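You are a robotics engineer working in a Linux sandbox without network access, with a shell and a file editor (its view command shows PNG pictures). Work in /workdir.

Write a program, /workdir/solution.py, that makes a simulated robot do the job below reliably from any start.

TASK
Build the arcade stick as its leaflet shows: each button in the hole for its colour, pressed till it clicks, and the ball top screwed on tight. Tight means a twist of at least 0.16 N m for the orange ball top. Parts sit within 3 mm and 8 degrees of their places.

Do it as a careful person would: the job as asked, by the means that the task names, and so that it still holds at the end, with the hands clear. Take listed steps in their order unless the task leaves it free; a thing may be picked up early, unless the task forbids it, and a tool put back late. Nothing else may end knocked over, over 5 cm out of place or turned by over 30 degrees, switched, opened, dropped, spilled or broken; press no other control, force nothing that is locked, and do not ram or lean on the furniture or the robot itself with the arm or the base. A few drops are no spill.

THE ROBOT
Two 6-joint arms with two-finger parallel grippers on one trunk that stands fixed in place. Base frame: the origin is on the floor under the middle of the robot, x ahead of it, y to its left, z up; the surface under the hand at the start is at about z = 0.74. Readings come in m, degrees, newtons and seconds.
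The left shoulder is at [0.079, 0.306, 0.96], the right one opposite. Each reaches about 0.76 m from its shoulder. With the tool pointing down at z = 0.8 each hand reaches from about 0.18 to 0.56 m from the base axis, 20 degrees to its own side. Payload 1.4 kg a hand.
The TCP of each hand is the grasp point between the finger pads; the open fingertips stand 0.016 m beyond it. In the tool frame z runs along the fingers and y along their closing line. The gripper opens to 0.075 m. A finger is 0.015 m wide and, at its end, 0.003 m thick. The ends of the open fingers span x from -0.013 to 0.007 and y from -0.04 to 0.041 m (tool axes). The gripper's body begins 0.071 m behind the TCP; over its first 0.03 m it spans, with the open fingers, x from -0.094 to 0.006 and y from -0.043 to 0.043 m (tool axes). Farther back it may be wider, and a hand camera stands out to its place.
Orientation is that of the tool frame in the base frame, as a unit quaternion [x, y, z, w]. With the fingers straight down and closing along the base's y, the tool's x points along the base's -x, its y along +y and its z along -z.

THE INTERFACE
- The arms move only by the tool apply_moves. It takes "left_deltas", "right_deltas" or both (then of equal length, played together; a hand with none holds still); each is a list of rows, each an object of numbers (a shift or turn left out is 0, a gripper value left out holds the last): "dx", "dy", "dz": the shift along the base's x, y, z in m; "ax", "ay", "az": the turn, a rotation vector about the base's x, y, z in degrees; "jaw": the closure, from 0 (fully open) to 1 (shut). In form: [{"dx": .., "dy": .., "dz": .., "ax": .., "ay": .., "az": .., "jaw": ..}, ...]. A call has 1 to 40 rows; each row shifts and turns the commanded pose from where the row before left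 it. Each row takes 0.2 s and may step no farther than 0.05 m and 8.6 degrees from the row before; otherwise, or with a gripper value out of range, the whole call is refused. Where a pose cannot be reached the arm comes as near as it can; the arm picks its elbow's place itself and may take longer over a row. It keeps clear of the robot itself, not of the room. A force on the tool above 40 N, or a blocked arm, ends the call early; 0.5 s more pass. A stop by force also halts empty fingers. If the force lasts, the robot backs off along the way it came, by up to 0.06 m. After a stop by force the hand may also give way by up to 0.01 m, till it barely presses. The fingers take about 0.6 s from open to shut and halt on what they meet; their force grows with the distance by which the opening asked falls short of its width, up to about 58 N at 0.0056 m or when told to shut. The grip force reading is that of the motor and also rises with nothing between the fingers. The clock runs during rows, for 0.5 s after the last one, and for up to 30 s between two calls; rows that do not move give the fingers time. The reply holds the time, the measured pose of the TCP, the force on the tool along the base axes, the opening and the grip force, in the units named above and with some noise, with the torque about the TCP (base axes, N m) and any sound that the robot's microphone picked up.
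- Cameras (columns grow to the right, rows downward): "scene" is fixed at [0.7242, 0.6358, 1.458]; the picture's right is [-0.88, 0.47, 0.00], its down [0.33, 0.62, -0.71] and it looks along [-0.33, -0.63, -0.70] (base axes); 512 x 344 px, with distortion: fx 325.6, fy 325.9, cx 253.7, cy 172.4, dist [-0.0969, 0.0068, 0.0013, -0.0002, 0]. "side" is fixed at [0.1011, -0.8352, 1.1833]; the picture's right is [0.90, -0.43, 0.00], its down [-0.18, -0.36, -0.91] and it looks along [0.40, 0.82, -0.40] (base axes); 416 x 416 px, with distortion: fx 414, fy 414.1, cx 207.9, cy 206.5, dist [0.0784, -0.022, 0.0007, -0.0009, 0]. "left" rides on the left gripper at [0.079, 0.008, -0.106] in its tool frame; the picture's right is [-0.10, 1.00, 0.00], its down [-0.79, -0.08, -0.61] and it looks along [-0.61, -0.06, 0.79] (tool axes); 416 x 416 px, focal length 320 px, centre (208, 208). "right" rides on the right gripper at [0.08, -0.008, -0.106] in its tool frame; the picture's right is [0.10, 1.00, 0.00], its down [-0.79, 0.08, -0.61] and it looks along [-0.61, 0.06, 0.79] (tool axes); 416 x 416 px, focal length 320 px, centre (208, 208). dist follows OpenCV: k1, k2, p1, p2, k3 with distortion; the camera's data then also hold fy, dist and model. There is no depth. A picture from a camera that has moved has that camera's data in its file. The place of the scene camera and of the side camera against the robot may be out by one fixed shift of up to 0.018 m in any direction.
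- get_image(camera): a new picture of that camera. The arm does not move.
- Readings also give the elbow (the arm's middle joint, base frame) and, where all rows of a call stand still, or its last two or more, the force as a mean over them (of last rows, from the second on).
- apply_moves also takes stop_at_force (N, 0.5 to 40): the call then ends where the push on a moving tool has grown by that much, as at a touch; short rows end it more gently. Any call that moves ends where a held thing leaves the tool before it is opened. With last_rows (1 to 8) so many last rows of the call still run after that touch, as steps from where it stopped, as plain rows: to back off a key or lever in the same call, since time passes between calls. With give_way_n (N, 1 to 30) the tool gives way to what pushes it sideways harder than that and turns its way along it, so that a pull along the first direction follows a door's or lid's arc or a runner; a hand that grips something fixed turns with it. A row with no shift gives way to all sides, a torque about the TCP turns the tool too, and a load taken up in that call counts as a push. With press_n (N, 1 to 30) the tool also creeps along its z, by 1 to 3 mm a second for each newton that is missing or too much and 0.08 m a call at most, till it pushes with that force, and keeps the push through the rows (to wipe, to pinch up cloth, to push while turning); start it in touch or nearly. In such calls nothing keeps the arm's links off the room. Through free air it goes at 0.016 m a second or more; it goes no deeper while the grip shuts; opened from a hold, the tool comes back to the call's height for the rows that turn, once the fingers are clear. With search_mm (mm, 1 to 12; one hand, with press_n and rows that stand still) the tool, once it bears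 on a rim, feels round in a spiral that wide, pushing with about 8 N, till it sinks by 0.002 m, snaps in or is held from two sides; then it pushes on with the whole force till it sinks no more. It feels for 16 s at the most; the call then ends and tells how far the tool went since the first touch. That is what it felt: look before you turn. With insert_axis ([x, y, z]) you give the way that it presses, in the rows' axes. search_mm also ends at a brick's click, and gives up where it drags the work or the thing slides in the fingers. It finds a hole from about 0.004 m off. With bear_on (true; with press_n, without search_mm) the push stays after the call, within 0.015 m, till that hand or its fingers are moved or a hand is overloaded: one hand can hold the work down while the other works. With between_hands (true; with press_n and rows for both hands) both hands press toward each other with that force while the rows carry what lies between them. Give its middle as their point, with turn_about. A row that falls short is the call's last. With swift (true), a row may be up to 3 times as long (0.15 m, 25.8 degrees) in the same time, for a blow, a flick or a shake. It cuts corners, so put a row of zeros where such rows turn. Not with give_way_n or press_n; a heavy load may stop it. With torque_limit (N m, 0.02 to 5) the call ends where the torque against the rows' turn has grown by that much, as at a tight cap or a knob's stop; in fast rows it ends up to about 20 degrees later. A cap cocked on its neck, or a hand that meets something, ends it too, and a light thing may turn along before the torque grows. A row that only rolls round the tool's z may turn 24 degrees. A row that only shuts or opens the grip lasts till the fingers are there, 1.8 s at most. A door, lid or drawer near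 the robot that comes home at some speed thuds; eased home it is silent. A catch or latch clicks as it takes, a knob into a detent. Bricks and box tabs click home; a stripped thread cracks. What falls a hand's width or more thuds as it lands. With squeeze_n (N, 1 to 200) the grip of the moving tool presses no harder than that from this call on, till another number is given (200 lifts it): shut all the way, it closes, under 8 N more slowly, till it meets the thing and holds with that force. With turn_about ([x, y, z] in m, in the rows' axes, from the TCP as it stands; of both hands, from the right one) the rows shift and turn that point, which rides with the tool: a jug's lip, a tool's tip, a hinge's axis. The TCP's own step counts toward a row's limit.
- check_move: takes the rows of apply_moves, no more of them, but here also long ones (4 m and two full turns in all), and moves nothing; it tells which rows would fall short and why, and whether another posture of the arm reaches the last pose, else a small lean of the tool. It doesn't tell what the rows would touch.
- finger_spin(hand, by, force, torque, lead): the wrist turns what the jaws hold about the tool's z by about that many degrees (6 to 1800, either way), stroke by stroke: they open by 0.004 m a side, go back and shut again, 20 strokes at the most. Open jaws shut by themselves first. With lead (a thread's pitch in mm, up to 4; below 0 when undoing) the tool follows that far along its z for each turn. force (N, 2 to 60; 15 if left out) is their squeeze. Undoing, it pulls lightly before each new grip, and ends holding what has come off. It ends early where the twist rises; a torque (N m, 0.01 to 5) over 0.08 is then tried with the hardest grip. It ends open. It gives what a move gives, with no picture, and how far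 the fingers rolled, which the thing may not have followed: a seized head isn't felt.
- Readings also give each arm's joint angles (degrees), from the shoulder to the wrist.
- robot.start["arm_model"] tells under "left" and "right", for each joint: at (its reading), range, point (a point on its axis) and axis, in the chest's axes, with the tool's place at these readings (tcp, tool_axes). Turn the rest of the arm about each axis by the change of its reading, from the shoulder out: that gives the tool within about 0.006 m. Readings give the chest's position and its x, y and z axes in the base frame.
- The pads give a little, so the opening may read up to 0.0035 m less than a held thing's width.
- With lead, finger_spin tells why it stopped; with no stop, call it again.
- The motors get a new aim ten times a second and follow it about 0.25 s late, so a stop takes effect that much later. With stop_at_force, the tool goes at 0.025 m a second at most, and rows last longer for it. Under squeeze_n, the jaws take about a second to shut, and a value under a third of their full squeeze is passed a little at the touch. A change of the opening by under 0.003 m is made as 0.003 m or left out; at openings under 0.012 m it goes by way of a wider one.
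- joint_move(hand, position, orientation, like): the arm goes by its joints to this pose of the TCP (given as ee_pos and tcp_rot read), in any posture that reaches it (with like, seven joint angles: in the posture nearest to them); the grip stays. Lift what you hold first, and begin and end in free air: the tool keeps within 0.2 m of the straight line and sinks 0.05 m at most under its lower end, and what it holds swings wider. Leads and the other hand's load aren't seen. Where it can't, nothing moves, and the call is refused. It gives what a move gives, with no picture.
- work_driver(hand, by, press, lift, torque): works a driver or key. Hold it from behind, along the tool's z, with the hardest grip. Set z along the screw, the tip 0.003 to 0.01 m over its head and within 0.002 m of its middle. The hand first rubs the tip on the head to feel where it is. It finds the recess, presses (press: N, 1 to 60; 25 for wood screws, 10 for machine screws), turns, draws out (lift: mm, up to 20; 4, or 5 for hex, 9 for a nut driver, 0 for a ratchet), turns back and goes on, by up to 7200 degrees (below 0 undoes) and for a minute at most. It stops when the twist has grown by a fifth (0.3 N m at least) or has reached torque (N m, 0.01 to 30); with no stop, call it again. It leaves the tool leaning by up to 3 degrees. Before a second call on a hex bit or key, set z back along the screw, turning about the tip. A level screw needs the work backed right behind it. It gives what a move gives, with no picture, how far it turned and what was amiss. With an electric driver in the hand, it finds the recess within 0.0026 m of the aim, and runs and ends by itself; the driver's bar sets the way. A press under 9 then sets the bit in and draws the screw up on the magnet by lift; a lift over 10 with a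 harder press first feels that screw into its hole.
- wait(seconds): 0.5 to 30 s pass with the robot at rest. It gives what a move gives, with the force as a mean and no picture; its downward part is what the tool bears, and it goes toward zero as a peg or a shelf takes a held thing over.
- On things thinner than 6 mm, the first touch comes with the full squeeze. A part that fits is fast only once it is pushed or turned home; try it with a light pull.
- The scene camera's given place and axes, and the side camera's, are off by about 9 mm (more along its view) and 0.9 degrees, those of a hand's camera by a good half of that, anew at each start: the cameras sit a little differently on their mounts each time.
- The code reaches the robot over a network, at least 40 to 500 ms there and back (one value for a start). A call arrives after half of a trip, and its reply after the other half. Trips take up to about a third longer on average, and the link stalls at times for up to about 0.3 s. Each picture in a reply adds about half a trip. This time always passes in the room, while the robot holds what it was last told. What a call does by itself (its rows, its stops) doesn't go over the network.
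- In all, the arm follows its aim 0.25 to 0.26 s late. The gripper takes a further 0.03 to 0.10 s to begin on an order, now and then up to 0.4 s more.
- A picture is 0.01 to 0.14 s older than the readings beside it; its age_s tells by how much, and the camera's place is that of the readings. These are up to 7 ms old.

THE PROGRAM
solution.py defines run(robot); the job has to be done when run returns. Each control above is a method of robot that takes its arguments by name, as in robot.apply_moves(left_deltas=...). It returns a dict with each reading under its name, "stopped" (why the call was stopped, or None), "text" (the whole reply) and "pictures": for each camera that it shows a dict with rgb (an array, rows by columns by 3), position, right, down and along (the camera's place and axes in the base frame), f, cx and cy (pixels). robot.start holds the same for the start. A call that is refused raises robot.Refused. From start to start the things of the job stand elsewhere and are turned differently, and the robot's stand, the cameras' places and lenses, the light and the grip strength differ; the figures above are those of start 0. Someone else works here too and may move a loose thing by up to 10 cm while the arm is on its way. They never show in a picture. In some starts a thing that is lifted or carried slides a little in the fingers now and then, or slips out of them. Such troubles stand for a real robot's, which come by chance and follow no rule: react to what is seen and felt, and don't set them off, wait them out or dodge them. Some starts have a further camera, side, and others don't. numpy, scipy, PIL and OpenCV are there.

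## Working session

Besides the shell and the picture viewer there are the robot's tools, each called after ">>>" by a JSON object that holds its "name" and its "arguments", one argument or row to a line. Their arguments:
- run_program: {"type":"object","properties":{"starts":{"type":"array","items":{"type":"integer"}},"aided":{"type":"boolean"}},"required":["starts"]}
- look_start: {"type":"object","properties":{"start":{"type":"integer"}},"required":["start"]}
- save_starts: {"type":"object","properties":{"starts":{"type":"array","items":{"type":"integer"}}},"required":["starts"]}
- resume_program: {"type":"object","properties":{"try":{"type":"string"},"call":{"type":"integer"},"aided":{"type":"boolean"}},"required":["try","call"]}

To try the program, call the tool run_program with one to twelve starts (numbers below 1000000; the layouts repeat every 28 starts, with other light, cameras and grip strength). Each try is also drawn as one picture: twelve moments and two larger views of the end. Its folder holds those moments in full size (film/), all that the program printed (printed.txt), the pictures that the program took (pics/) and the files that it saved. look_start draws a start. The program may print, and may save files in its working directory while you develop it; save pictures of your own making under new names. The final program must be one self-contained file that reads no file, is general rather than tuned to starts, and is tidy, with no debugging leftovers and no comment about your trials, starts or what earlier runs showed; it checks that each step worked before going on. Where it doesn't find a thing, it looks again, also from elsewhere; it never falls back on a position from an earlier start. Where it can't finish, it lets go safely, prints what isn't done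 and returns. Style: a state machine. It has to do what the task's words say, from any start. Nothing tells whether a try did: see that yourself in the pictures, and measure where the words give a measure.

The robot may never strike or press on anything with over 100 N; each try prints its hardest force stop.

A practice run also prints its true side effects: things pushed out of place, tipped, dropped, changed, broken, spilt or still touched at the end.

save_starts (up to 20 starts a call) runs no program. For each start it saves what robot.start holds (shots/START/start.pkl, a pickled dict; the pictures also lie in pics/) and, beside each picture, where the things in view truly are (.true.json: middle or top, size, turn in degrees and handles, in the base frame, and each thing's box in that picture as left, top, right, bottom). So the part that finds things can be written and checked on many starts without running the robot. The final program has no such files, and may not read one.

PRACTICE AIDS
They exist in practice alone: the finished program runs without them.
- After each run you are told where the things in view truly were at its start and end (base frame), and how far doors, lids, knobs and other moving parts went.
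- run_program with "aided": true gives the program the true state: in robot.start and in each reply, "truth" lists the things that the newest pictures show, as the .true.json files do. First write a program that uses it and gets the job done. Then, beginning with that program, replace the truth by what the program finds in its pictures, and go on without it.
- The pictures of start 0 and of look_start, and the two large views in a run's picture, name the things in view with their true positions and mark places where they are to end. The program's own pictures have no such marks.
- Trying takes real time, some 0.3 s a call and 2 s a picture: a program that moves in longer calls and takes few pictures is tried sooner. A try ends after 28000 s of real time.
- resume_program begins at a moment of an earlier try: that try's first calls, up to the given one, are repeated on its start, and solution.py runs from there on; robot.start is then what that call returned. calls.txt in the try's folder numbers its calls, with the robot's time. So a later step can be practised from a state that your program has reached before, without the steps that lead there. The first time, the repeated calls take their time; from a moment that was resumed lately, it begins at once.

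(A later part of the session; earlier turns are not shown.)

```bash
cd /workdir && cat src/m0_head.py src/m1_arm.py
```

```text
"""Builds the arcade stick as its leaflet shows.

The program is a state machine (see Builder). It finds the case, calibrates the arms against
the rings printed on it, surveys the table for the parts, and then fits them in the leaflet's
order. Every part is measured before it is taken, in the hand, and once more where it sits.
Lengths are in metres and angles in radians, unless a name or a factor says otherwise.
"""
import copy
import itertools
from collections import Counter
from dataclasses import dataclass
from functools import cached_property

import cv2
import numpy as np
from scipy import ndimage
from scipy.spatial.transform import Rotation

MM = 1e-3
DEG = np.pi / 180
UP = np.array([0.0, 0.0, 1.0])
SIDES = ('left', 'right')

# The case, in its own frame: origin in the middle of its top, x toward the buttons and
# y toward the stripes.
TABLE = 0.74
CASE_HALF = np.array([150, 100]) * MM
CASE_HEIGHT = 56 * MM
STICK = np.array([-95, 15]) * MM
SMALL_HOLES = np.array([(-125, 77), (-60, 77)]) * MM
BIG_HOLES = np.array([(-5, 22), (36, 34), (77, 34), (118, 26),
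                      (-5, -20), (36, -8), (77, -8), (118, -16)]) * MM
PEGS = np.array([(-80, -74), (80, -74)]) * MM
RINGS = ([(c, 15.55 * MM) for c in SMALL_HOLES] + [(c, 18.55 * MM) for c in BIG_HOLES]
         + [(STICK, 33.65 * MM)])
STRIPES = np.array([(-30, 141, 90.3, 5), (-20, 141, 81, 3.5)]) * MM   # x from, x to, y, width


# ---------------------------------------------------------------------------------------------
# Rigid transforms, as (stacks of) 4 x 4 matrices

def rigid(rotation, position):
    rotation, position = np.asarray(rotation, float), np.asarray(position, float)
    pose = np.zeros(np.broadcast_shapes(rotation.shape[:-2], position.shape[:-1]) + (4, 4))
    pose[..., :3, :3], pose[..., :3, 3], pose[..., 3, 3] = rotation, position, 1
    return pose


def shift(x=0.0, y=0.0, z=0.0):
    return rigid(np.eye(3), np.stack(np.broadcast_arrays(x, y, z), -1))


def turn(axis, angle):
    """A turn about the axis 'x', 'y' or 'z'."""
    i, j = {'x': (1, 2), 'y': (2, 0), 'z': (0, 1)}[axis]
    pose = np.tile(np.eye(4), np.shape(angle) + (1, 1))
    pose[..., i, i] = pose[..., j, j] = np.cos(angle)
    pose[..., j, i], pose[..., i, j] = np.sin(angle), -np.sin(angle)
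    return pose


def invert(pose):
    back = np.swapaxes(pose[..., :3, :3], -1, -2)
    return rigid(back, -(back @ pose[..., :3, 3:])[..., 0])


def carry(pose, points):
    """Points (n x 3) taken along by a pose, or by each of a stack of poses."""
    return points @ np.swapaxes(pose[..., :3, :3], -1, -2) + pose[..., None, :3, 3]


def displaced(pose, step):
    """The pose, shifted by step[:3] and turned about its own origin by step[3:] (base axes)."""
    step = np.asarray(step, float)
    spin = Rotation.from_rotvec(step[..., 3:].reshape(-1, 3)).as_matrix()
    spin = spin.reshape(step.shape[:-1] + (3, 3))
    return rigid(spin @ pose[..., :3, :3], pose[..., :3, 3] + step[..., :3])


def step_between(start, end):
    """The step for which displaced(start, step) is end."""
    spin = end[..., :3, :3] @ np.swapaxes(start[..., :3, :3], -1, -2)
    angles = Rotation.from_matrix(spin.reshape(-1, 3, 3)).as_rotvec()
    return np.concatenate([end[..., :3, 3] - start[..., :3, 3],
                           angles.reshape(spin.shape[:-1])], -1)


def length(vectors):
    return np.linalg.norm(vectors, axis=-1)


def unit(vectors):
    return vectors / (length(vectors)[..., None] + 1e-12)


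def tilt_of(pose):
    """The angle between a pose's z and the vertical."""
    return np.arccos(np.clip(pose[..., 2, 2], -1, 1))


def bearing(vector):
    return np.arctan2(vector[..., 1], vector[..., 0])


def wrap(angle):
    return (angle + np.pi) % (2 * np.pi) - np.pi


def cross_matrix(v):
    return np.array([[0, -v[2], v[1]], [v[2], 0, -v[0]], [-v[1], v[0], 0]])


def transfer(source, target):
    """Maps a step about the point source to the same motion as a step about the point target."""
    matrix = np.eye(6)
    matrix[:3, 3:] = -cross_matrix(np.asarray(target) - source)
    return matrix


def columns(*spreads):
    """Steps (as columns) along and about the base's axes, one for each spread that is not zero."""
    return np.diag(spreads)[:, np.nonzero(spreads)[0]]


@dataclass
class Guess:
    """A pose, with the steps (as columns; one standard deviation each) by which it may be off."""
    pose: np.ndarray
    doubt: np.ndarray

    def carried(self, pose):
        return Guess(pose @ self.pose, np.kron(np.eye(2), pose[:3, :3]) @ self.doubt)

    def widened(self, *doubts):
        vectors, values, _ = np.linalg.svd(np.hstack((self.doubt,) + doubts), full_matrices=False)
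        return Guess(self.pose, (vectors * values)[:, values > 1e-7])


FINGERS_DOWN = turn('y', np.pi)


def tool_pose(position, heading, pitch):
    """The tool, with its fingers leaning by pitch from straight down toward the heading."""
    return rigid(np.eye(3), position) @ turn('z', heading) @ turn('y', -pitch) @ FINGERS_DOWN


@dataclass
class Solid:
    """A box (three half sizes) or a drum along z (radius, half height) round its pose's origin."""
    pose: np.ndarray
    half: tuple

    def distance(self, points):
        local = abs((points - self.pose[:3, 3]) @ self.pose[:3, :3])
        if len(self.half) == 2:
            local = np.stack([np.hypot(local[..., 0], local[..., 1]), local[..., 2]], -1)
        beyond = local - self.half
        return length(np.maximum(beyond, 0)) + np.minimum(beyond.max(-1), 0)

    def corners(self):
        if len(self.half) == 3:
            return carry(self.pose, box_corners(np.negative(self.half), self.half))
        radius, height = self.half
        return carry(self.pose, np.vstack([circle(radius, z, 16) for z in (-height, height)]))

    @cached_property
    def bounds(self):
        return np.array([self.corners().min(0), self.corners().max(0)])


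def box_corners(low, high):
    return np.array(list(itertools.product(*zip(low, high))), float)


def circle(radius, height, count):
    angle = np.linspace(0, 2 * np.pi, count, endpoint=False)
    return np.c_[radius * np.cos(angle), radius * np.sin(angle), np.full(count, height)]


def drum(pose, radius, low, high):
    return Solid(pose @ shift(z=(low + high) / 2), (radius, (high - low) / 2))


def block(pose, low, high):
    low, high = np.array(low), np.array(high)
    return Solid(pose @ shift(*(low + high) / 2), tuple((high - low) / 2))


# ---------------------------------------------------------------------------------------------
# The arms: kinematics, calibration and motion

LEAST_BEND = 14 * DEG      # with a straighter elbow, the arm does not come to rest


class Chain:
    """The nominal kinematics of an arm. Points in the arm's plane are complex: reach + i height."""

    def __init__(self, start, side):
        model = start['arm_model'][side]
        joints = [0, 1, 3, 4, 5, 6]
        chest = rigid(np.transpose(start['chest axes']), start['chest position'])
        points = carry(chest, np.array(model['point'])[joints])
        sense = np.array([-np.sign(model['axis'][0][2]), 1, 1, 1, 1, 1])
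        at = np.array(model['at'])[joints] * sense * DEG
        axis = chest[:3, :3] @ model['axis'][5]
        wrist = points[4] + axis * ((points[5] - points[4]) @ axis)
        self.limits = np.sort(np.array(model['range'])[joints].T * sense * DEG, axis=0)
        self.base = points[0] * [1, 1, 0]
        flat = carry(turn('z', at[0]), np.vstack([points[1:4], wrist]) - self.base) @ [1, 0, 1j]
        self.shoulder = flat[0]
        self.links = np.diff(flat) * np.exp(1j * np.cumsum(at[1:4]))
        self.first_pose = chest @ rigid(np.transpose(model['tool_axes']), model['tcp'])
        self.hand = -carry(invert(self.first_pose), wrist[None])[0]

    def flat_joints(self, q):
        """The elbow, the forearm's end and the wrist's middle in the arm's plane."""
        return self.shoulder + np.cumsum(self.links * np.exp(-1j * np.cumsum(q[..., 1:4], -1)), -1)

    def joint_places(self, q):
        flat, heading = self.flat_joints(q), -q[..., :1]
        return self.base + np.stack([flat.real * np.cos(heading), flat.real * np.sin(heading),
                                     flat.imag], -1)

    def forward(self, q):
        return (rigid(np.eye(3), self.joint_places(q)[..., 2, :]) @ turn('z', -q[..., 0])
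                @ turn('y', q[..., 1:4].sum(-1) - np.pi) @ turn('x', q[..., 4] - np.pi / 2)
                @ turn('z', q[..., 5]) @ FINGERS_DOWN @ shift(*self.hand))

    def inverse(self, pose, least_bend=0.0):
        """The joint angles for a pose; out of reach, those with the elbow at its least bend."""
        wrist = pose[..., :3, 3] - pose[..., :3, :3] @ self.hand - self.base
        q1 = -np.arctan2(wrist[..., 1], wrist[..., 0])
        m = turn('z', q1) @ pose @ FINGERS_DOWN
        total = np.arctan2(m[..., 0, 2], m[..., 2, 2]) + np.pi
        q5 = np.pi / 2 - np.arcsin(np.clip(m[..., 1, 2], -1, 1))
        q6 = np.arctan2(m[..., 1, 0], m[..., 1, 1])
        upper, fore, last = self.links
        span = length(wrist[..., :2]) + 1j * wrist[..., 2] - last * np.exp(-1j * total)
        span = span - self.shoulder
        bend = (abs(span) ** 2 - abs(upper) ** 2 - abs(fore) ** 2) / (2 * abs(upper * fore))
        q3 = np.angle(fore / upper) + np.arccos(np.clip(bend, -1, np.cos(least_bend)))
        q2 = np.angle((upper + fore * np.exp(-1j * q3)) / span)
        return np.stack([q1, q2, q3, total - q2 - q3, q5, q6], -1)

    def slack(self, q):
        """How far the joints are from their limits, and the elbow from being nearly straight."""
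        to_limits = np.minimum(q - self.limits[0], self.limits[1] - q).min(-1)
        bend = q[..., 2] - np.angle(self.links[1] / self.links[0])
        return np.minimum(to_limits, (bend - LEAST_BEND) / 2)

    def gravity(self, q):
        """Rough torques (N m) of the arm's weight on its joints 2 to 5."""
        elbow, forearm, wrist = np.moveaxis(self.flat_joints(q).real, -1, 0)
        lean, roll = q[..., 1:4].sum(-1), q[..., 4]
        hand = wrist + 0.069 * np.sin(lean) * np.sin(roll)
        joints = [self.shoulder.real, elbow, forearm]
        masses = [(1.0, (joints[0] + elbow) / 2), (0.9, (elbow + forearm) / 2),
                  (0.4, (forearm + wrist) / 2), (1.05, hand)]
        torques = [sum(m * (r - joints[k]) for m, r in masses[k:]) for k in range(3)]
        return 9.81 * np.stack(torques + [-1.05 * 0.069 * np.cos(lean) * np.cos(roll)], -1)


# What lies between an arm's readings and its true pose: a step of its base, offsets of its six
# joints, the give of joints 2 to 5 per N m, and a step of its camera on the tool.
BASE, OFFSETS, GIVE, MOUNT = slice(0, 6), slice(6, 12), slice(12, 16), slice(16, 22)
ERROR_MEAN = np.r_[0, 0, 0, 0, -0.9 * DEG, 0, np.zeros(6),
                   np.array([0.05, 0.02, 0.33, 0.65]) * DEG, np.zeros(6)]
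ERROR_SPREAD = np.r_[[4 * MM] * 3, np.array([0.25, 0.4, 0.4]) * DEG,
                     np.array([0.4, 0.5, 0.4, 3.3, 1.8, 3.0, 0.02, 0.04, 0.12, 0.15]) * DEG,
                     [5 * MM] * 3, [0.5 * DEG] * 3]
UNMODELLED = np.r_[[0.4 * MM] * 3, [0.07 * DEG] * 3]
BACKLASH = 0.1 * DEG
CAMERA_PLACES = {'left': (0.0795, 0.0078, -0.1063), 'right': (0.0795, -0.0078, -0.1063)}
STIFFNESS = np.array([80, 80, 80, 10, 10, 10])   # of the joints' servos, N m per radian


class Arm:
    """One arm. Poses are true ones unless they are called readings."""

    def __init__(self, link, side):
        self.link, self.side = link, side
        self.chain = Chain(link.state, side)
        camera = camera_pose(link.state['pictures'][side])
        self.given_mount = rigid((invert(self.chain.first_pose) @ camera)[:3, :3], CAMERA_PLACES[side])
        # The pictures give the camera's place with a small, fixed offset against the readings.
        self.picture_offset = (camera - self.chain.first_pose @ self.given_mount)[:3, 3]
        self.pivot = tool_pose(self.chain.base + [0.29, 0, 0.8], 0, 0)
        self.errors, self.error_spread = ERROR_MEAN.copy(), np.diag(ERROR_SPREAD)
        self.sightings, self.finger_fit, self.calibrated = [], None, False
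        self.command, self.in_step = self.reading, False
        self.shunned = []      # poses of the tool at which something has gone wrong

    # -- the error model

    def bent(self, q, errors):
        give = errors[..., GIVE] * self.chain.gravity(q)
        return q + errors[..., OFFSETS] + np.pad(give, [(0, 0)] * (give.ndim - 1) + [(1, 1)])

    def base_pose(self, errors):
        """The arm's base, which is set so that the tool is about right at the pivot."""
        there = self.chain.forward(self.bent(self.chain.inverse(self.pivot), errors))
        return (displaced(rigid(np.eye(3), self.pivot[:3, 3]), errors[..., BASE])
                @ rigid(np.eye(3), -there[..., :3, 3]))

    def true_pose(self, q, errors=None):
        errors = self.errors if errors is None else errors
        return self.base_pose(errors) @ self.chain.forward(self.bent(q, errors))

    def joints_for(self, pose):
        """The joint readings at which the tool truly has the pose."""
        wanted = self.chain.inverse(invert(self.base_pose(self.errors)) @ pose)
        q = wanted - self.errors[OFFSETS]
        for _ in range(2):
            q = q + wanted - self.bent(q, self.errors)
        return q

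    def slack(self, q):
        bend = self.bent(q, self.errors)[..., 2] - np.angle(self.chain.links[1] / self.chain.links[0])
        return np.minimum(self.chain.slack(q), (bend - 10 * DEG) / 2)

    def mount(self, errors=None):
        return displaced(self.given_mount, (self.errors if errors is None else errors)[..., MOUNT])

    def camera(self, q, errors=None):
        return self.true_pose(q, errors) @ self.mount(errors)

    def play(self, q):
        """Steps of the camera (as columns) that the error model cannot foresee."""
        camera, tool = self.camera(q)[:3, 3], self.true_pose(q)[:3, 3]
        return np.c_[transfer(tool, camera) * UNMODELLED,
                     transfer(self.chain.base, camera)[:, 5] * BACKLASH]

    def doubt(self, q):
        """Steps of the camera (as columns) that span all that is unknown about its pose."""
        trials = self.camera(q, self.errors + 0.1 * self.error_spread.T)
        return np.c_[10 * step_between(self.camera(q), trials).T, self.play(q)]

    def calibrate(self, case, case_spread):
        """Fits the errors to the sightings of the case and of the fingers; returns the case's pose."""
        q = np.array([s.q for s in self.sightings])
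        seen = case @ np.array([s.camera for s in self.sightings])
        weights = np.array([np.linalg.inv(np.linalg.cholesky(s.noise)) for s in self.sightings])
        spread = np.r_[ERROR_SPREAD, case_spread]
        mean = np.r_[ERROR_MEAN, np.zeros(6)]

        def misfits(x):
            x = x * spread + mean
            moved = displaced(case, x[:, None, 22:]) @ invert(case) @ seen
            steps = step_between(moved, self.camera(q, x[:, None, :22]))
            steps = (weights @ steps[..., None])[..., 0]
            if self.finger_fit is None:
                return steps
            mount, weight = self.finger_fit
            fingers = step_between(mount, self.mount(x[:, :22])) @ weight.T
            return np.concatenate([steps, fingers[:, None]], 1)

        x = np.zeros(len(mean))
        for tolerance in (1e4, 1e4, 100, 30, 30, 30):
            trials = misfits(x + 1e-3 * np.eye(len(x) + 1, len(x), -1))
            trust = 1 / np.sqrt(1 + (trials[0] ** 2).sum(-1, keepdims=True) / tolerance)
            slope = ((trials[1:] - trials[0]) * trust / 1e-3).reshape(len(x), -1)
            information = slope @ slope.T + np.eye(len(x))
            x = x - np.linalg.solve(information, slope @ (trials[0] * trust).ravel() + x)
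        self.errors = (x * spread + mean)[:22]
        self.error_spread = ERROR_SPREAD[:, None] * np.linalg.cholesky(
            np.linalg.inv(information)[:22, :22])
        self.misfits = length(trials[0])
        self.calibrated = (self.misfits < 4).sum() > max(5, 0.7 * len(self.misfits))
        return displaced(case, x[22:] * case_spread)

    # -- readings

    def read(self, name):
        return self.link.state[f'{self.side}_{name}']

    @property
    def reading(self):
        return rigid(Rotation.from_quat(self.read('tcp_rot')).as_matrix(), self.read('ee_pos'))

    @property
    def q(self):
        return self.chain.inverse(self.reading)

    @property
    def pose(self):
        return self.true_pose(self.q)

    @property
    def opening(self):
        return self.read('gripper_width')

    # -- motion

    def rows(self, steps, opening=None, **options):
        """Plays steps of the commanded pose; returns why they were stopped, if they were.

        The robot rounds each row, so what is lost in one is made up in the next.
        """
        rows, wanted, command = [], self.command, self.command
        for step in steps:
            wanted = displaced(wanted, step)
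            reachable = self.chain.forward(self.chain.inverse(wanted, LEAST_BEND))
            row = np.rint(step_between(command, reachable) / ROW_UNITS / ROW_GRAIN) * ROW_GRAIN
            command = displaced(command, row * ROW_UNITS)
            rows.append(dict(zip(('dx', 'dy', 'dz', 'ax', 'ay', 'az'), row.round(4).tolist())))
        if opening is not None:
            rows[0]['jaw'] = float(np.clip(1 - opening / FULL_OPENING, 0, 1))
        for first in range(0, len(rows), 40):
            reply = self.link.call('apply_moves', **{f'{self.side}_deltas': rows[first:first + 40]},
                                   **options)
            stopped = reply['stopped'] or 'out of reach' in reply['text'] and 'falls short'
            if stopped:
                self.command, self.in_step = self.reading, False
                return stopped
        self.command = command
        return None

    def get_in_step(self):
        """In free air, makes the robot's commanded pose and the one kept here the same again."""
        if not self.in_step:
            self.command = self.reading
            self.link.call('joint_move', hand=self.side, position=self.read('ee_pos'),
                           orientation=self.read('tcp_rot'), like=self.read('joint angles'))
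            self.in_step = True

    def follow(self, path, stride=40 * MM, swing=7 * DEG, **options):
        """Goes through the joint readings of the path."""
        steps, last = [], self.command
        for pose in self.chain.forward(np.atleast_2d(path)):
            step = step_between(last, pose)
            count = int(max(length(step[:3]) / stride, length(step[3:]) / swing)) + 1
            steps += [step / count] * count
            last = pose
        return self.rows(steps, **options)

    def go(self, pose, **options):
        """Commands a pose nearby; friction leaves the tool a little short of it."""
        return self.follow(self.joints_for(pose), **options)

    def descend(self, pose, **options):
        """Goes on down slowly, sideways first. The tool keeps its lag, so it ends at the pose."""
        step = step_between(self.reading, self.chain.forward(self.joints_for(pose)))
        count = max(int(abs(step[2]) / (2.5 * MM)), 1) + 1
        level = step * [1, 1, 0, 1, 1, 1]
        early = min(count, int(max(length(level[:3]) / (2 * MM), length(level[3:]) / DEG)) + 1)
        return self.rows([(step - level) / count + level * (k < early) / early for k in range(count)],
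                         **options)

    def bear(self, poses, forces, **options):
        """Goes through poses at which the tool is held up, and pushes there with the forces."""
        q = self.joints_for(poses)
        nudged = self.chain.forward(q[:, None] + 1e-4 * np.eye(6))[..., :3, 3]
        levers = (nudged - self.chain.forward(q)[:, None, :3, 3]) / 1e-4
        torques = (levers @ np.asarray(forces)[..., None])[..., 0]
        return self.follow(q + torques / STIFFNESS, **options)

    def grip(self, opening, **options):
        """Works the fingers where the tool is, with no pull left in the joints."""
        lag = step_between(self.command, self.reading)
        count = int(max(length(lag[:3]) / (30 * MM), length(lag[3:]) / (7 * DEG))) + 1
        self.rows([lag / count] * count)
        return self.rows([np.zeros(6)], opening=opening, **options)


ROW_UNITS = np.array([1, 1, 1, DEG, DEG, DEG])
ROW_GRAIN = np.repeat([1e-4, 0.01], 3)
FULL_OPENING = 75 * MM


class Link:
    """The robot, with its newest readings and what its microphone has picked up."""

    def __init__(self, robot):
        self.robot, self.state, self.sounds = robot, dict(robot.start), []

    def call(self, name, **arguments):
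        reply = getattr(self.robot, name)(**arguments)
        self.state.update(reply)
        if reply.get('heard'):
            self.sounds.append(str(reply['heard']))
        return reply
```

```bash
cd /workdir && cat src/m3_plan.py src/m4_bench.py
```

```text
# ---------------------------------------------------------------------------------------------
# Keeping clear of things

def finger_surface():
    """Points on a finger (mm), each with the room that it needs."""
    points = []
    for z in (16, 10, 3, -5, -14, -24, -36, -48, -60):
        far = np.interp(z, (-60, -20, 10, 16), (-92, -43, -11, -7))
        thick = np.interp(z, (-50, -28, -16, 8, 16), (23, 14.5, 8.6, 3.8, 3))
        room = np.interp(z, (-50, 3), (5, 0))
        for t in np.linspace(0, 1, int((6.5 - far) / (7 + room * 2)) + 2):
            x = 6.5 + t * (far - 6.5)
            points.append((x, thick + t * (min(thick, 1.5 + thick / 2) - thick), z, room))
            if t in (0, 1):
                points.append((x, 0, z, room))
    return np.array(points)


FINGER_SURFACE = finger_surface()
FINGER_ROOM = 12 * MM      # by which the fingers open wider than a part
BODY_BALLS = np.array([(x, y, -94, 33) for x in (-72, -44, -16) for y in (-28, 28)]
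                      + [(-44, 0, -135, 55)] + [(x, 0, -125, 12) for x in (22, 44, 66)]) * MM
HOUSING = shift(z=-24 * MM)      # the camera's body is behind its lens


def hand_balls(arm, opening):
    """Balls (x, y, z, radius) in the tool's frame that cover the hand and its camera."""
    fingers = [np.c_[points, FINGER_SURFACE[:, 3] * MM]
               for points in finger_points(FINGER_SURFACE[:, :3], opening)]
    lens, housing = arm.given_mount[:3, 3], (arm.given_mount @ HOUSING)[:3, 3]
    return np.vstack(fingers + [BODY_BALLS, np.r_[lens, 6 * MM], np.r_[housing, 16 * MM]])


def link_balls(arm, q):
    """Balls along the forearm and the wrist, for a stack of joint readings."""
    elbow, forearm, wrist = np.moveaxis(arm.chain.joint_places(q), -2, 0)
    places = np.stack([elbow + t * (forearm - elbow) for t in np.linspace(0, 1, 5)] + [wrist], -2)
    return places, np.full(6, 55 * MM)


def clearance(arm, q, balls, solids, limit=20 * MM):
    """For each of a stack of joint readings, the least room between arm and things, up to limit."""
    links, link_radii = link_balls(arm, q)
    points = np.concatenate([carry(arm.true_pose(q), balls[:, :3]), links], 1).reshape(-1, 3)
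    radii = np.tile(np.r_[balls[:, 3], link_radii], len(q))
    room = np.minimum(points[:, 2] - radii - TABLE, limit)
    low, high = (points.T.astype(np.float32, 'C') + np.float32(sign * (radii + limit)) for sign in (-1, 1))
    lowest, highest = low.min(1, initial=np.inf), high.max(1, initial=-np.inf)
    for solid in solids:
        first, last = np.float32(solid.bounds)
        if (lowest < last).all() and (highest > first).all():
            near = np.flatnonzero(((low < last[:, None]) & (high > first[:, None])).all(0))
            room[near] = np.minimum(room[near], solid.distance(points[near]) - radii[near])
    return room.reshape(len(q), len(balls) + len(link_radii)).min(1)


def apart(first, last):
    """How far the hand moves, at the most, between joint readings."""
    return abs(last - first) @ [0.6, 0.6, 0.4, 0.25, 0.2, 0.12]


def between(first, last, spacing):
    """Joint readings from first (left out) to last, no farther apart than spacing."""
    return np.linspace(first, last, int(apart(first, last) / spacing) + 2)[1:]


def detours(arm, q):
    """Joint readings by which a path may leave q: lifted, high up, then ever farther at random."""
    pose = arm.true_pose(q)
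    outward = unit((pose[:3, 3] - arm.chain.base) * [1, 1, 0])
    lifts = np.array([(40, 0), (40, 40), (80, 20), (80, 80), (0, 60), (130, 130)]) * MM
    high = tool_pose(arm.chain.base + 0.3 * outward + UP, bearing(outward), 10 * DEG)
    steps = np.random.default_rng(0).normal(np.r_[0.7 * UP, 0, 0, 0], 1, (50, 6))
    steps *= np.repeat([60 * MM, 15 * DEG], 3) * np.linspace(0.3, 1.5, len(steps))[:, None]
    return arm.joints_for(np.array([*rigid(np.eye(3), lifts @ [UP, -outward]) @ pose, high,
                                    *displaced(pose, steps)]))


def find_path(arm, start, goal, balls, solids, margin):
    """Joint readings that lead from start to goal, clear of all things by the margin; or None."""
    ends = np.array([start, goal])
    spare = clearance(arm, ends, balls, solids) - 1.5 * MM

    def free(first, last):
        steps = between(first, last, 12 * MM)
        needed = (spare + apart(steps[:, None], ends) / 8).min(1, initial=margin)
        return (clearance(arm, steps, balls, solids) >= needed).all()

    def route_to(q, routes):
        nearest = sorted(routes, key=lambda route: apart(route[-1], q))[:4]
        return next((route for route in nearest if free(route[-1], q)), None)

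    def corners():
        trees = [[start]], [[goal]]
        for pair in zip(detours(arm, start), detours(arm, goal)):
            for k, q in enumerate(pair):
                if arm.slack(q) > DEG and (own := route_to(q, trees[k])):
                    trees[k].append(own + [q])
                    if other := route_to(q, trees[1 - k]):
                        return (own + [q] + other[::-1])[::1 - 2 * k]
        return None

    route = [start, goal] if free(start, goal) else corners()
    if route is None:
        return None
    path = []
    while len(route) > 1:
        skip = next((k for k in range(len(route) - 1, 1, -1) if free(route[0], route[k])), 1)
        path += list(between(route[0], route[skip], 2.5 * margin))
        route = route[skip:]


def vantages(arm, balls, solids, target, nearest, count, seed):
    """Tool poses, unlike each other, from which the camera sees the target from close by."""
    rng, n = np.random.default_rng(seed), 4000
    headings = bearing(target - arm.chain.base) + rng.uniform(-80, 80, n) * DEG
    tools = (tool_pose(np.zeros(3), headings, rng.uniform(-35, 40, n) * DEG)
             @ turn('x', rng.uniform(-15, 15, n) * DEG))
    cameras, distances = tools @ arm.mount(), nearest + rng.uniform(0, 0.6, n) ** 2
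    aims = unit(cameras[:, :3, 2] - 0.3 * cameras[:, :3, 1])
    tools[:, :3, 3] = (target + rng.normal(size=(n, 3)) * [1, 1, 0] * distances[:, None] / 10
                       - aims * distances[:, None] - cameras[:, :3, 3])
    q = arm.joints_for(tools)
    good = np.flatnonzero((arm.slack(q) > 4 * DEG) & (aims[:, 2] < -0.4))
    nearest_first, good = good[np.argsort(distances[good])], []
    for batch in np.array_split(nearest_first, len(nearest_first) // 400 + 1) if len(nearest_first) else []:
        batch = batch[clearance(arm, q[batch], balls, solids, 40 * MM) > 35 * MM]
        rays = target - aims[batch, None] * np.linspace(35 * MM, distances[batch], 10).T[..., None]
        good += list(batch[np.min([solid.distance(rays) for solid in solids], (0, 2)) > 0])
        if len(good) > 120:
            break
    if not good:
        return []
    q = q[good] * [3, 2, 2, 1, 1.5, 0.7]
    chosen = [length(q - q.mean(0)).argmin()]
    while len(chosen) < min(count, len(q)):
        chosen.append(length(q[:, None] - q[chosen]).min(1).argmax())
    return list(tools[good][chosen])


# ---------------------------------------------------------------------------------------------
# Choosing how to move a part

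HOVER = 50 * MM
TRANSFER_COST = 5.0
HEADING_STEP = 4 * DEG


def on_table(pose):
    return pose[..., 2, 3] < TABLE + CASE_HEIGHT - 12 * MM


def on_rails(washer):
    return abs(washer[2, 3] - TABLE - RAILS_HEIGHT) < 6 * MM and tilt_of(washer) < 5 * DEG


def way_up(tool):
    """The direction in which the hand comes to a part and leaves: over the case, straight up."""
    return unit(UP - tool[..., :3, 2] * on_table(tool)[..., None])


def posture_costs(arm, tools, opening, solids, care=0.0):
    """What speaks against each of a stack of tool poses; care is the extra weight of their lean."""
    costs = np.full(len(tools), np.inf)
    index = np.flatnonzero(tilt_of(tools) > np.pi - 64 * DEG)
    if len(index):
        index = index[arm.slack(arm.joints_for(tools[index])) > DEG]
    if not len(index):
        return costs
    rises = way_up(tools[index]) * np.array([0, 0.4, 1])[:, None, None] * HOVER
    q = arm.joints_for(rigid(np.eye(3), rises) @ tools[index])
    slack = arm.slack(q).min(0)
    room = clearance(arm, q.reshape(-1, 6), hand_balls(arm, opening), solids, 12 * MM).reshape(3, -1).min(0)
    lean = np.pi - tilt_of(tools[index])
    costs[index] = (9 * np.maximum(1 - slack / (9 * DEG), 0) ** 4 + 8 * (1 - room / (12 * MM)) ** 2
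                    + (lean / (40 * DEG)) ** 2 + care * (lean / (30 * DEG)) ** 2
                    + ((q[0, :, 4] - np.pi / 2) / (45 * DEG)) ** 2 + (q[0, :, 5] / (100 * DEG)) ** 2
                    + np.where((room < -0.5 * MM) | (slack < 0), np.inf, 0))
    for pose in arm.shunned:
        costs += 6 * (length(step_between(pose, tools) / np.repeat([30 * MM, 20 * DEG], 3)) < 1)
    return costs


def holding_costs(arm, shape, pose, solids, care=0.0):
    """For each grasp, what speaks against holding a part so at this pose, and the tool's pose."""
    racked = shape is WASHER and on_rails(pose)
    if isinstance(shape, Turned) and not racked:
        favoured = UP if np.sin(tilt_of(pose)) > 0.14 else pose[:3, 3] - arm.chain.base
        pose = pose @ turn('z', bearing(favoured @ pose[:3, :3]))
    slants = shape.slants if on_table(pose) else np.zeros(1)
    slanted = shift(*shape.middle) @ turn('x', slants) @ shift(*-shape.middle)
    tools = ((pose @ shape.likes)[:, None] @ slanted).reshape(-1, 1, 4, 4) @ shape.grasps
    costs = posture_costs(arm, tools.reshape(-1, 4, 4), shape.width + FINGER_ROOM, solids, care)
    costs = costs.reshape(tools.shape[:2]) + np.tile(abs(slants) / (2 * DEG), len(shape.likes))[:, None]
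    if racked:         # the pads must not pinch the rails' corners along with the washer
        costs += np.maximum(abs(tools[..., :2, 1] @ pose[:2, :2]) @ RAILS_HALF - 16 * MM, 0) / (0.2 * MM)
    best = costs.argmin(0), np.arange(len(shape.grasps))
    return costs[best], tools[best]


def grasp_costs(arm, shape):
    """What speaks against each grasp, wherever the part is."""
    balls = hand_balls(arm, shape.width + FINGER_ROOM)
    room = [solid.distance(carry(shape.grasps, balls[:, :3])) - balls[:, 3] for solid in shape.solids(np.eye(4))]
    return np.where(np.min(room, (0, 2)) > 0, shape.grasp_costs, np.inf)


@dataclass
class Transfer:
    """One arm takes a part with the tool at a pose, and brings it to a spot or else to its seat."""
    cost: float
    arm: Arm
    take: np.ndarray
    spot: np.ndarray


def plan_transfer(arms, step, pose, seat, find_spots, solids, direct=True):
    """The first transfer on the cheapest way from where a part is to its seat.

    The way may lead over spots: poses at which the part is set down and taken anew. Unless
    direct is true, it has to lead over one at which the part stands upright.
    """
    shape = step.shape

    def options(pose, care=0.0):
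        costs, tools = zip(*(holding_costs(arm, shape, pose, solids, care) for arm in arms))
        return np.concatenate(costs), np.concatenate(tools)

    taking, takes = options(pose)
    grasping = np.concatenate([grasp_costs(arm, shape) for arm in arms])
    seating = options(seat, step.care)[0] + grasping
    onward, goals = seating + (0 if direct else np.inf), np.full(len(seating), -1)
    spots = find_spots() if (taking + onward).min() > taking.min() + seating.min() + TRANSFER_COST + 1 else []
    if spots:
        resting = np.array([options(spot)[0] for spot in spots])
        trusted = np.array([[direct or tilt_of(spot) < DEG] for spot in spots])
        for _ in range(3):
            remaining = (resting + np.where(trusted, np.minimum(seating, onward), onward)).min(1)
            by_spot = resting + grasping + TRANSFER_COST + remaining[:, None]
            better = by_spot.min(0) < onward
            onward[better], goals[better] = by_spot.min(0)[better], by_spot.argmin(0)[better]
    k = (taking + onward).argmin()
    return Transfer(taking[k] + onward[k], arms[k // len(shape.grasps)], takes[k],
                    spots[goals[k]] if goals[k] >= 0 else None)


def plan_delivery(arm, part, goals, solids, care=0.0):
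    """The best pose of the tool at which the part that it holds is at one of the goals; or None."""
    likes = part.shape.likes
    if isinstance(part.shape, Turned):
        likes = (likes[:, None] @ turn('z', np.arange(5) * 3 * DEG)).reshape(-1, 4, 4)
    tools = (np.reshape(goals, (-1, 1, 4, 4)) @ likes @ invert(part.guess.pose)).reshape(-1, 4, 4)
    costs = posture_costs(arm, tools, part.shape.width + FINGER_ROOM, solids, care)
    return tools[costs.argmin()] if np.isfinite(costs).any() else None


def tools_about(arm, point, beyond, pitches):
    """Tool poses (pitches x headings, clockwise) that have a point so far beyond their TCP."""
    headings = bearing(point - arm.chain.base) + np.arange(27, -28, -1) * HEADING_STEP
    return tool_pose(point, headings, np.array(pitches)[:, None] * DEG) @ shift(z=-beyond)


def plan_touch(arms, point, beyond, opening, solids):
    """The arm and the tool's pose, as upright as may be, with which to get at a point; or None.

    The first of the arms is preferred.
    """
    plans = []
    for arm in arms:
        tools = tools_about(arm, point, beyond, range(-30, 61, 5))[:, ::3].reshape(-1, 4, 4)
        costs = posture_costs(arm, tools, opening, solids, care=2) + 2 * (arm is not arms[0])
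        plans += [(costs.min(), arm, tools[costs.argmin()])] * bool(np.isfinite(costs).any())
    return min(plans, key=lambda plan: plan[0])[1:] if plans else None


def plan_stroke(arms, centre, opening, solids):
    """The arm and the tool's poses for the best clockwise stroke round a ball; or None."""
    plans = []
    for arm in arms:
        for tools in tools_about(arm, centre, 7 * MM, range(-12, 50, 6)):
            costs = posture_costs(arm, tools, opening, solids)
            runs, _ = ndimage.label(costs < 5.5)
            run = runs == np.bincount(runs, runs > 0).argmax()
            if runs.any() and run.sum() > 8:
                plans.append((min(run.sum(), 40) / (2 + costs[run].mean()), arm, tools[run][-40:]))
    return max(plans, key=lambda plan: plan[0])[1:] if plans else None


def dragged(case, way):
    """About where the case ends when it is slid over the table by its shaft."""
    for _ in range(8):
        lever = case[:3, :2] @ STICK
        spin = np.cross(lever, way / 8) / (0.125 ** 2 + lever @ lever)
        case = displaced(case, np.r_[way / 8 - np.cross(spin, lever), spin])
    return case

# ---------------------------------------------------------------------------------------------
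# The job, and what is known about the things on the table

@dataclass
class Step:
    """A step of the leaflet. Heights are those of the part's foot above the case's top."""
    name: str
    shape: Shape
    place: np.ndarray
    home: float
    rims: tuple            # the heights at which the part has to slip into or over something
    release: float         # the height at which it is let go
    care: float            # how much a leaning tool is to be avoided
    leeway: float = 0.0    # how far it stays short of home till it is pressed or screwed

    def seat(self, case, height=None):
        return case @ shift(*self.place, self.home if height is None else height)


def button_step(colour, shape, place):
    return Step(f'{colour} button', shape, place, -21 * MM, (0.0,), -10 * MM, 1.0, MM)


SHAFT_TIP, SHAFT_SHOULDER = 42 * MM, 32 * MM
STEPS = (
    [button_step(*step) for step in zip(('white', 'purple'), [SMALL_BUTTON] * 2, SMALL_HOLES)]
    + [button_step(colour, BIG_BUTTON, place) for colour, place in zip(
        ('red', 'yellow', 'green', 'blue', 'green', 'blue', 'red', 'yellow'), BIG_HOLES)]
    + [Step('shaft cover', COVER, STICK, 0.0, (SHAFT_TIP, SHAFT_SHOULDER), 12 * MM, 4.0),
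       Step('dust washer', WASHER, STICK, 0.0, (COVER.height,), 12 * MM, 4.0),
       Step('ball top', BALL, STICK, SHAFT_SHOULDER, (SHAFT_TIP,), 36 * MM, 4.0, 5 * MM),
       Step('palm rest', REST, PEGS.mean(0), 0.0, (6 * MM,), 0.0, 2.0)])
SHAPES = {step.name: step.shape for step in STEPS}


@dataclass(eq=False)
class Part:
    name: str
    shape: Shape
    guess: Guess
    studied: bool = False      # whether it has been looked at from close by where it lies

    @property
    def place(self):
        return carry(self.guess.pose, self.shape.middle[None])[0]


ARM_BASES = np.array([(0.06, 0.3), (0.06, -0.3)])
PLATFORM = block(np.eye(4), (-0.11, -0.43, 0.80), (0.165, 0.43, 0.877))
ROBOT_BODY = ([PLATFORM, drum(shift(-0.08), 0.05, 0.87, 1.6)]
              + [drum(shift(*base), 0.068, 0.87, 1.0) for base in ARM_BASES])


class Bench:
    """The case, the parts fitted to it, the loose parts and whatever else is in the way."""

    def __init__(self):
        self.case, self.fitted, self.loose = None, [], []
        self.terrain = self.rack = None       # the rack is the washer's pose on its rails

    @property
    def steps(self):
        """The steps that are still to do."""
        return STEPS[len(self.fitted):]

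    def missing(self):
        """The names of the parts that are needed and whose places are not known."""
        needed = Counter(step.name for step in self.steps)
        return list((needed - Counter(part.name for part in self.loose)).elements())

    def with_case(self, case):
        other = copy.copy(self)
        other.case = case
        return other

    def on_case(self):
        """Solids of what stands on the case."""
        solids = [drum(self.case @ shift(*STICK), 4.5 * MM, 0, SHAFT_TIP)]
        solids += [drum(self.case @ shift(*peg), 4 * MM, 0, 8 * MM) for peg in PEGS]
        return solids + [solid for step in self.fitted
                         for solid in step.shape.solids(step.seat(self.case))]

    def case_solid(self):
        return block(self.case, np.r_[-CASE_HALF, -CASE_HEIGHT], np.r_[CASE_HALF, 0])

    def things(self, without=None):
        """Solids of the things of the job."""
        solids = [solid for part in self.loose if part is not without
                  for solid in part.shape.solids(part.guess.pose)]
        return solids if self.case is None else solids + [self.case_solid()] + self.on_case()

    def solids(self, without=None):
        return self.things(without) + ROBOT_BODY + [self.terrain] * (self.terrain is not None)
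```

```bash
cd /workdir && cat src/m6_builder.py
```

```text
# ---------------------------------------------------------------------------------------------
# The state machine

ROUGH_SPREAD = np.array([20 * MM, 20 * MM, 0, 0, 0, 4 * DEG])    # of a first guess at the case's pose
ROUGH_DOUBT = columns(*ROUGH_SPREAD)
RING_MIDDLES = np.array([(*middle, 0) for middle, _ in RINGS])
MOST_SETBACKS = 9          # in one step
AWKWARD = 11               # the cost of a hold from which on it pays to slide the case
MOST_SLIDES = 3            # in one step
MOST_SHIFT, MOST_SWING = 41 * MM, 18 * DEG      # of the case, from where it stood


def levelled(case):
    return shift(*case[:2, 3], TABLE + CASE_HEIGHT) @ turn('z', bearing(case[:3, 0]))


def most_typical(fits):
    """Of several fits to one part, the one that the others bear out best."""
    axes = np.array([carry(fit.pose, np.outer([0, 30 * MM], UP)).ravel() for fit in fits])
    return fits[(length(axes[:, None] - axes) @ [fit.score ** 2 for fit in fits]).argmin()]


class Builder:
    """Each state is a method that returns the next state."""

    def __init__(self, robot):
        self.link, self.bench = Link(robot), Bench()
        self.hands = [Hand(Arm(self.link, side), self.bench) for side in SIDES]
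        self.hand = self.hands[0]          # the one at work
        self.views, self.surveys = [], 0
        self.home = None                   # where the case stood before it was slid
        self.part = self.transfer = self.focus = None
        self.touched = False               # whether the step's part has been brought to its seat
        self.setbacks, self.insertions, self.slides = Counter(), Counter(), Counter()

    def run(self):
        state = self.look_around
        while state:
            state = self.attempt(state)

    def attempt(self, state):
        try:
            return state()
        except (Setback, self.link.robot.Refused, ValueError, cv2.error) as setback:
            print(f'Setback: {setback}.')
            self.setbacks[self.progress] += 1
            return self.recover if self.setbacks[self.progress] <= MOST_SETBACKS else self.finish

    @property
    def progress(self):
        return len(self.bench.fitted)

    @property
    def step(self):
        return self.bench.steps[0]

    @property
    def arms(self):
        """The arms, the one at work first."""
        return [hand.arm for hand in sorted(self.hands, key=lambda hand: hand is not self.hand)]

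    def use(self, arm):
        """Puts an arm to work, with the other out of its way."""
        for hand in self.hands:
            if hand.arm is not arm:
                hand.park()
        self.hand = next(hand for hand in self.hands if hand.arm is arm)
        return self.hand

    def hand_for(self, place):
        """The hand that is to look at a place."""
        return self.use(min(self.arms, key=lambda arm: length((place - arm.chain.base)[:2])
                            + 0.06 * (arm is not self.hand.arm)))

    # -- getting to know the scene

    def look_around(self):
        swing = (0, 12, -10)[self.surveys % 3]
        self.views = [view for arm in self.arms for view in self.use(arm).survey(swing)]
        self.surveys += 1
        return self.find_case

    def sees_case(self, pose):
        """Looks closely for the case near a pose, and notes it if the printed rings bear it out."""
        self.bench.case, steps = pose, []
        for view in self.hand_for(pose[:3, 3]).views_of(pose[:3, 3], 0.27, 4):
            fit = fit_case(view, Guess(pose, ROUGH_DOUBT))
            if fit and fit.matched > 180 - 4 * self.progress and fit.share > 0.7 - 0.012 * self.progress:
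                if self.bench.terrain and length(carry(fit.pose, RING_MIDDLES) - carry(pose, RING_MIDDLES)).max() < 2 * MM:
                    return True
                steps.append(step_between(pose, levelled(fit.pose)))
                self.views.append(view)
                if not view.arm.calibrated:
                    break
        if steps:
            self.bench.case = levelled(displaced(pose, np.median(steps, 0)))
        return bool(steps)

    def find_case(self):
        self.hand.park()
        fixed = [View(self.link.call('get_image', camera=name)['pictures'][name])
                 for name in ('scene', 'side') if name in self.link.robot.start['pictures']]
        known = [] if self.bench.case is None else [self.bench.case]
        if any(map(self.sees_case, known)) or any(map(self.sees_case, case_candidates(fixed + self.views)[:5])):
            return self.calibrate
        self.bench.case = None
        raise Setback('the case is not to be seen')

    def calibrate(self):
        """Has each arm look at the case from many postures, and fits its errors to what it sees."""
        for arm in self.arms:
            rough, earlier = self.bench.case, [view for view in self.views if view.arm is arm]
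            close = list(self.use(arm).views_of(rough[:3, 3], 0.2, 3 if arm.calibrated else 7))
            self.views += close
            if arm.calibrated:
                continue
            spread = ROUGH_SPREAD * (1e-3 if any(other.calibrated for other in self.arms) else 1)
            arm.sightings, arm.finger_fit = [], fit_fingers(arm, close + earlier[::4])
            for view in close + earlier:
                view.relocate()
                doubt = ROUGH_DOUBT / (1 + len(arm.sightings)) ** 2
                sighting = sight_case(view, Guess(self.bench.case, doubt))
                if sighting:
                    arm.sightings.append(sighting)
                    self.bench.case = arm.calibrate(rough, spread)
            if not arm.calibrated:
                raise Setback(f'the {arm.side} arm cannot be calibrated')
        for view in self.views:
            view.relocate()
        return self.take_stock

    def take_stock(self):
        bench = self.bench
        bench.loose, bench.terrain = [], None
        find_parts(self.views, bench, bench.missing(), habit=0.1)
        bench.terrain = Terrain(self.views, bench)
        if bench.rack is None:
            bench.rack = next((part.guess.pose for part in bench.loose if part.shape is WASHER), None)
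        return self.choose

    # -- fetching a part

    def choose(self):
        if not self.bench.steps:
            return self.finish
        seat = self.step.seat(self.bench.case)[:3, 3]
        parts = [part for part in self.bench.loose if part.name == self.step.name]
        if not parts:
            self.focus = seat
            raise Setback(f'the {self.step.name} is not to be seen')
        self.part = min(parts, key=lambda part: length(part.place - seat))
        self.focus = self.part.place
        return self.plan if self.part.studied else self.study

    def study(self):
        """Looks at the part from several sides, to see just how it lies."""
        part, shape = self.part, self.part.shape
        views = list(self.hand_for(part.place).views_of(part.place, 0.14 + shape.hull()[:, 0].max(),
                                                        4 if shape is BALL else 2))
        fit = examine(views, self.bench, shape, part.place[:2], bearing(part.guess.pose[:3, 0]), 0.04, part)
        if fit is None or fit.score < 0.35:
            self.bench.loose.remove(part)
            raise Setback(f'the {part.name} is not where it was seen')
        foot = -part.guess.pose[:3, 2]
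        part.guess, part.studied = fit, True
        if shape is WASHER and on_rails(fit.pose):
            self.bench.rack = fit.pose = along_rails(views, fit.pose)
        if shape is REST and shows_underside(views, fit.pose):
            fit.pose = fit.pose @ shift(z=shape.height) @ turn('x', np.pi)
        if shape is BALL:
            axis = -find_hole(views, self.bench, part.place, foot)
            turned = turn('z', bearing(axis)) @ turn('y', np.arctan2(length(axis[:2]), axis[2]))
            fit.pose = shape.resting(shift(*part.place) @ turned @ shift(*-shape.middle),
                                     ground(self.bench, part.place[:2]))
        return self.plan

    def plan(self):
        bench, step, part = self.bench, self.step, self.part
        if self.slides[self.progress] < MOST_SLIDES and self.awkward_steps():
            self.slides[self.progress] += 1
            return self.make_room
        tilt = tilt_of(part.guess.pose)
        self.transfer = plan_transfer(
            self.arms, step, part.guess.pose, step.seat(bench.case, step.release),
            lambda: spots_for(bench, part, lying=tilt > 45 * DEG), bench.solids(part),
            direct=part.shape is not BALL or tilt < DEG)
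        if self.transfer.cost == np.inf:
            bench.loose.remove(part)
            raise Setback(f'the {part.name} is out of reach')
        return self.pick

    def awkwardness(self, step, bench):
        """The cost of the harder end of a step: of taking its part, or of holding it at its seat."""
        part = self.part if step is self.step else next(
            (part for part in bench.loose if part.name == step.name), None)
        poses = [step.seat(bench.case, step.release)] + ([part.guess.pose] if part else [])
        return max(min(holding_costs(arm, step.shape, pose, bench.solids(part))[0].min()
                       for arm in self.arms) for pose in poses)

    def awkward_steps(self):
        """The steps for which the case had better stand elsewhere. It is best slid by its bare
        shaft, and never by the ball, so the steps after the cover are thought of in time."""
        steps = {COVER: self.bench.steps, REST: []}.get(self.step.shape, [self.step])
        return [step for step in steps if self.awkwardness(step, self.bench) > AWKWARD]

    def make_room(self):
        """Slides the case a little, if that brings a part or its seat within reach."""
        bench, steps = self.bench, self.awkward_steps()
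        self.home = bench.case if self.home is None else self.home

        def cost(way):
            moved = bench.with_case(dragged(bench.case, way))
            step = step_between(self.home, moved.case)
            gap = min(moved.case_solid().distance(carry(part.guess.pose, part.shape.hull())).min()
                      for part in bench.loose)
            if way.any() and (length(step[:3]) > MOST_SHIFT or length(step[3:]) > MOST_SWING or gap < 6 * MM):
                return np.inf
            return (sum(min(self.awkwardness(step, moved), 30) for step in steps)
                    + length(way) / (20 * MM) + 6 * max(1 - gap / (20 * MM), 0) * way.any())

        way = min([np.zeros(3), *np.vstack([circle(far * MM, 0, 18) for far in (8, 18, 28, 38)])], key=cost)
        covered = self.step.shape in (WASHER, BALL)
        height, beyond = (38 * MM, 12 * MM) if covered else (24 * MM, 6 * MM)
        handle = carry(bench.case, np.r_[STICK, height][None])[0]
        touch = plan_touch(self.arms, handle, beyond, SHAFT_OPENING, bench.solids())
        if not way.any() or touch is None:
            self.slides[self.progress] = MOST_SLIDES
            return self.plan
        self.use(touch[0]).drag(touch[1], way)
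        bench.case = dragged(bench.case, way)
        return self.plan if self.sees_case(bench.case) else self.look_around

    def pick(self):
        self.use(self.transfer.arm).take(self.part, self.transfer.take)
        return self.bring if self.transfer.spot is None else self.hand_over

    def hand_over(self):
        """Sets the part down where it can be taken in a better way."""
        tool = plan_delivery(self.hand.arm, self.hand.part, self.transfer.spot, self.bench.solids())
        if tool is None:
            return self.put_aside
        self.hand.set_down(tool)
        return self.choose

    def put_aside(self):
        hand, bench = self.hand, self.bench
        for lying in (False, True):
            tool = plan_delivery(hand.arm, hand.part, spots_for(bench, hand.part, lying), bench.solids())
            if tool is not None:
                hand.set_down(tool)
                return self.reassess
        raise Setback(f'there is no place for the {hand.part.name}')

    # -- fitting it

    def bring(self):
        hand, step = self.hand, self.step
        seat = step.seat(self.bench.case, step.release)
        tool = plan_delivery(hand.arm, hand.part, seat, self.bench.solids(), step.care)
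        if self.insertions[hand.part] >= 2 and step.shape is BALL:
            hand.try_other_foot()
        if tool is None or self.insertions[hand.part] >= 2:
            return self.put_aside
        self.insertions[hand.part] += 1
        self.focus, self.touched = seat[:3, 3], True
        hand.insert(step, tool)
        return self.inspect

    def seated(self, leeway, evidence=0.0):
        """Whether the views, on top of the evidence given, speak for the part being in its seat.
        If it is seen askew there, it is noted as loose."""
        step, fits = self.step, []
        for view in itertools.chain([self.hand.look()], self.views_of_seat()):
            lead, askew = fit_at_seat(view, self.bench, step, leeway)
            evidence += lead
            if evidence > 0.08:
                break
            fits += filter(None, [askew])
        if evidence <= 0 and len(fits) > 1 and step.shape is not BALL:
            self.bench.loose.append(Part(step.name, step.shape, most_typical(fits), studied=True))
        return evidence > 0

    def views_of_seat(self):
        place = self.step.seat(self.bench.case)[:3, 3]
        yield from self.hand_for(place).views_of(place, 0.17, 3)

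    def inspect(self):
        if not self.seated(self.step.leeway):
            raise Setback(f'the {self.step.name} is not in its seat')
        return self.secure

    def secure(self):
        return {BIG_BUTTON: self.press, SMALL_BUTTON: self.press, BALL: self.screw}.get(self.step.shape, self.tick_off)

    def press(self):
        step = self.step
        cap = step.seat(self.bench.case)[:3, 3] + (step.shape.height + MM) * UP
        touch = plan_touch(self.arms, cap, FINGERTIP, 0, self.bench.solids())
        if touch is None or not self.use(touch[0]).press(touch[1]):
            raise Setback(f'the {step.name} has not clicked')
        return self.tick_off

    def screw(self):
        step = self.step
        centre = step.seat(self.bench.case, (step.home + step.release) / 2)[:3, 3] + BALL.middle
        plan = plan_stroke(self.arms, centre, BALL_OPENING, self.bench.solids())
        if plan is None:
            raise Setback('no arm can turn the ball top')
        self.use(plan[0]).screw(plan[1])
        if not self.seated(0):
            raise Setback('the ball top is not down on the shaft')
        return self.tick_off

    def tick_off(self):
        print(f'Fitted: {self.step.name}.')
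        self.bench.fitted.append(self.step)
        self.touched = False
        for hand in self.hands:
            hand.target, hand.arm.shunned = None, []
        return self.choose

    # -- when something has gone wrong

    def recover(self):
        """Gets the hand clear, and sees to it that the next try is made in another posture."""
        hand = self.hand
        if hand.part and hand.has_lost():
            self.focus = hand.arm.pose[:3, 3]
        elif hand.target is not None:
            hand.arm.shunned.append(hand.target)
        hand.target = None
        hand.get_clear()
        return self.bring if hand.part else self.reassess

    def reassess(self):
        if self.bench.terrain is None or self.bench.case is None or not self.sees_case(self.bench.case):
            return self.look_around
        return self.search

    def search(self):
        """Looks for a part that is missing: in its seat, round the place of the trouble, all over."""
        bench, step = self.bench, self.step
        if self.touched and step.name in bench.missing() and self.seated(step.leeway, -0.1):
            return self.secure
        if step.name in bench.missing():
            focus = np.r_[self.focus[:2], ground(bench, self.focus[:2])]
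            find_parts(list(self.hand_for(focus).views_of(focus, 0.28, 4)), bench, bench.missing(), habit=0.04)
        return self.look_around if step.name in bench.missing() else self.choose

    def finish(self):
        """Sets down what is held, gets the hands out of the way and tells what is not done."""
        for action in (self.put_aside, self.put_aside, self.hand.lay_down):
            self.attempt(self.hand.get_clear)
            if self.hand.part is None:
                break
            self.attempt(action)
        for hand in self.hands:
            self.attempt(hand.park)
        left = ', '.join(step.name for step in self.bench.steps)
        print(f'Not done: {left}.' if left else 'The arcade stick is built.')


def run(robot):
    Builder(robot).run()
```

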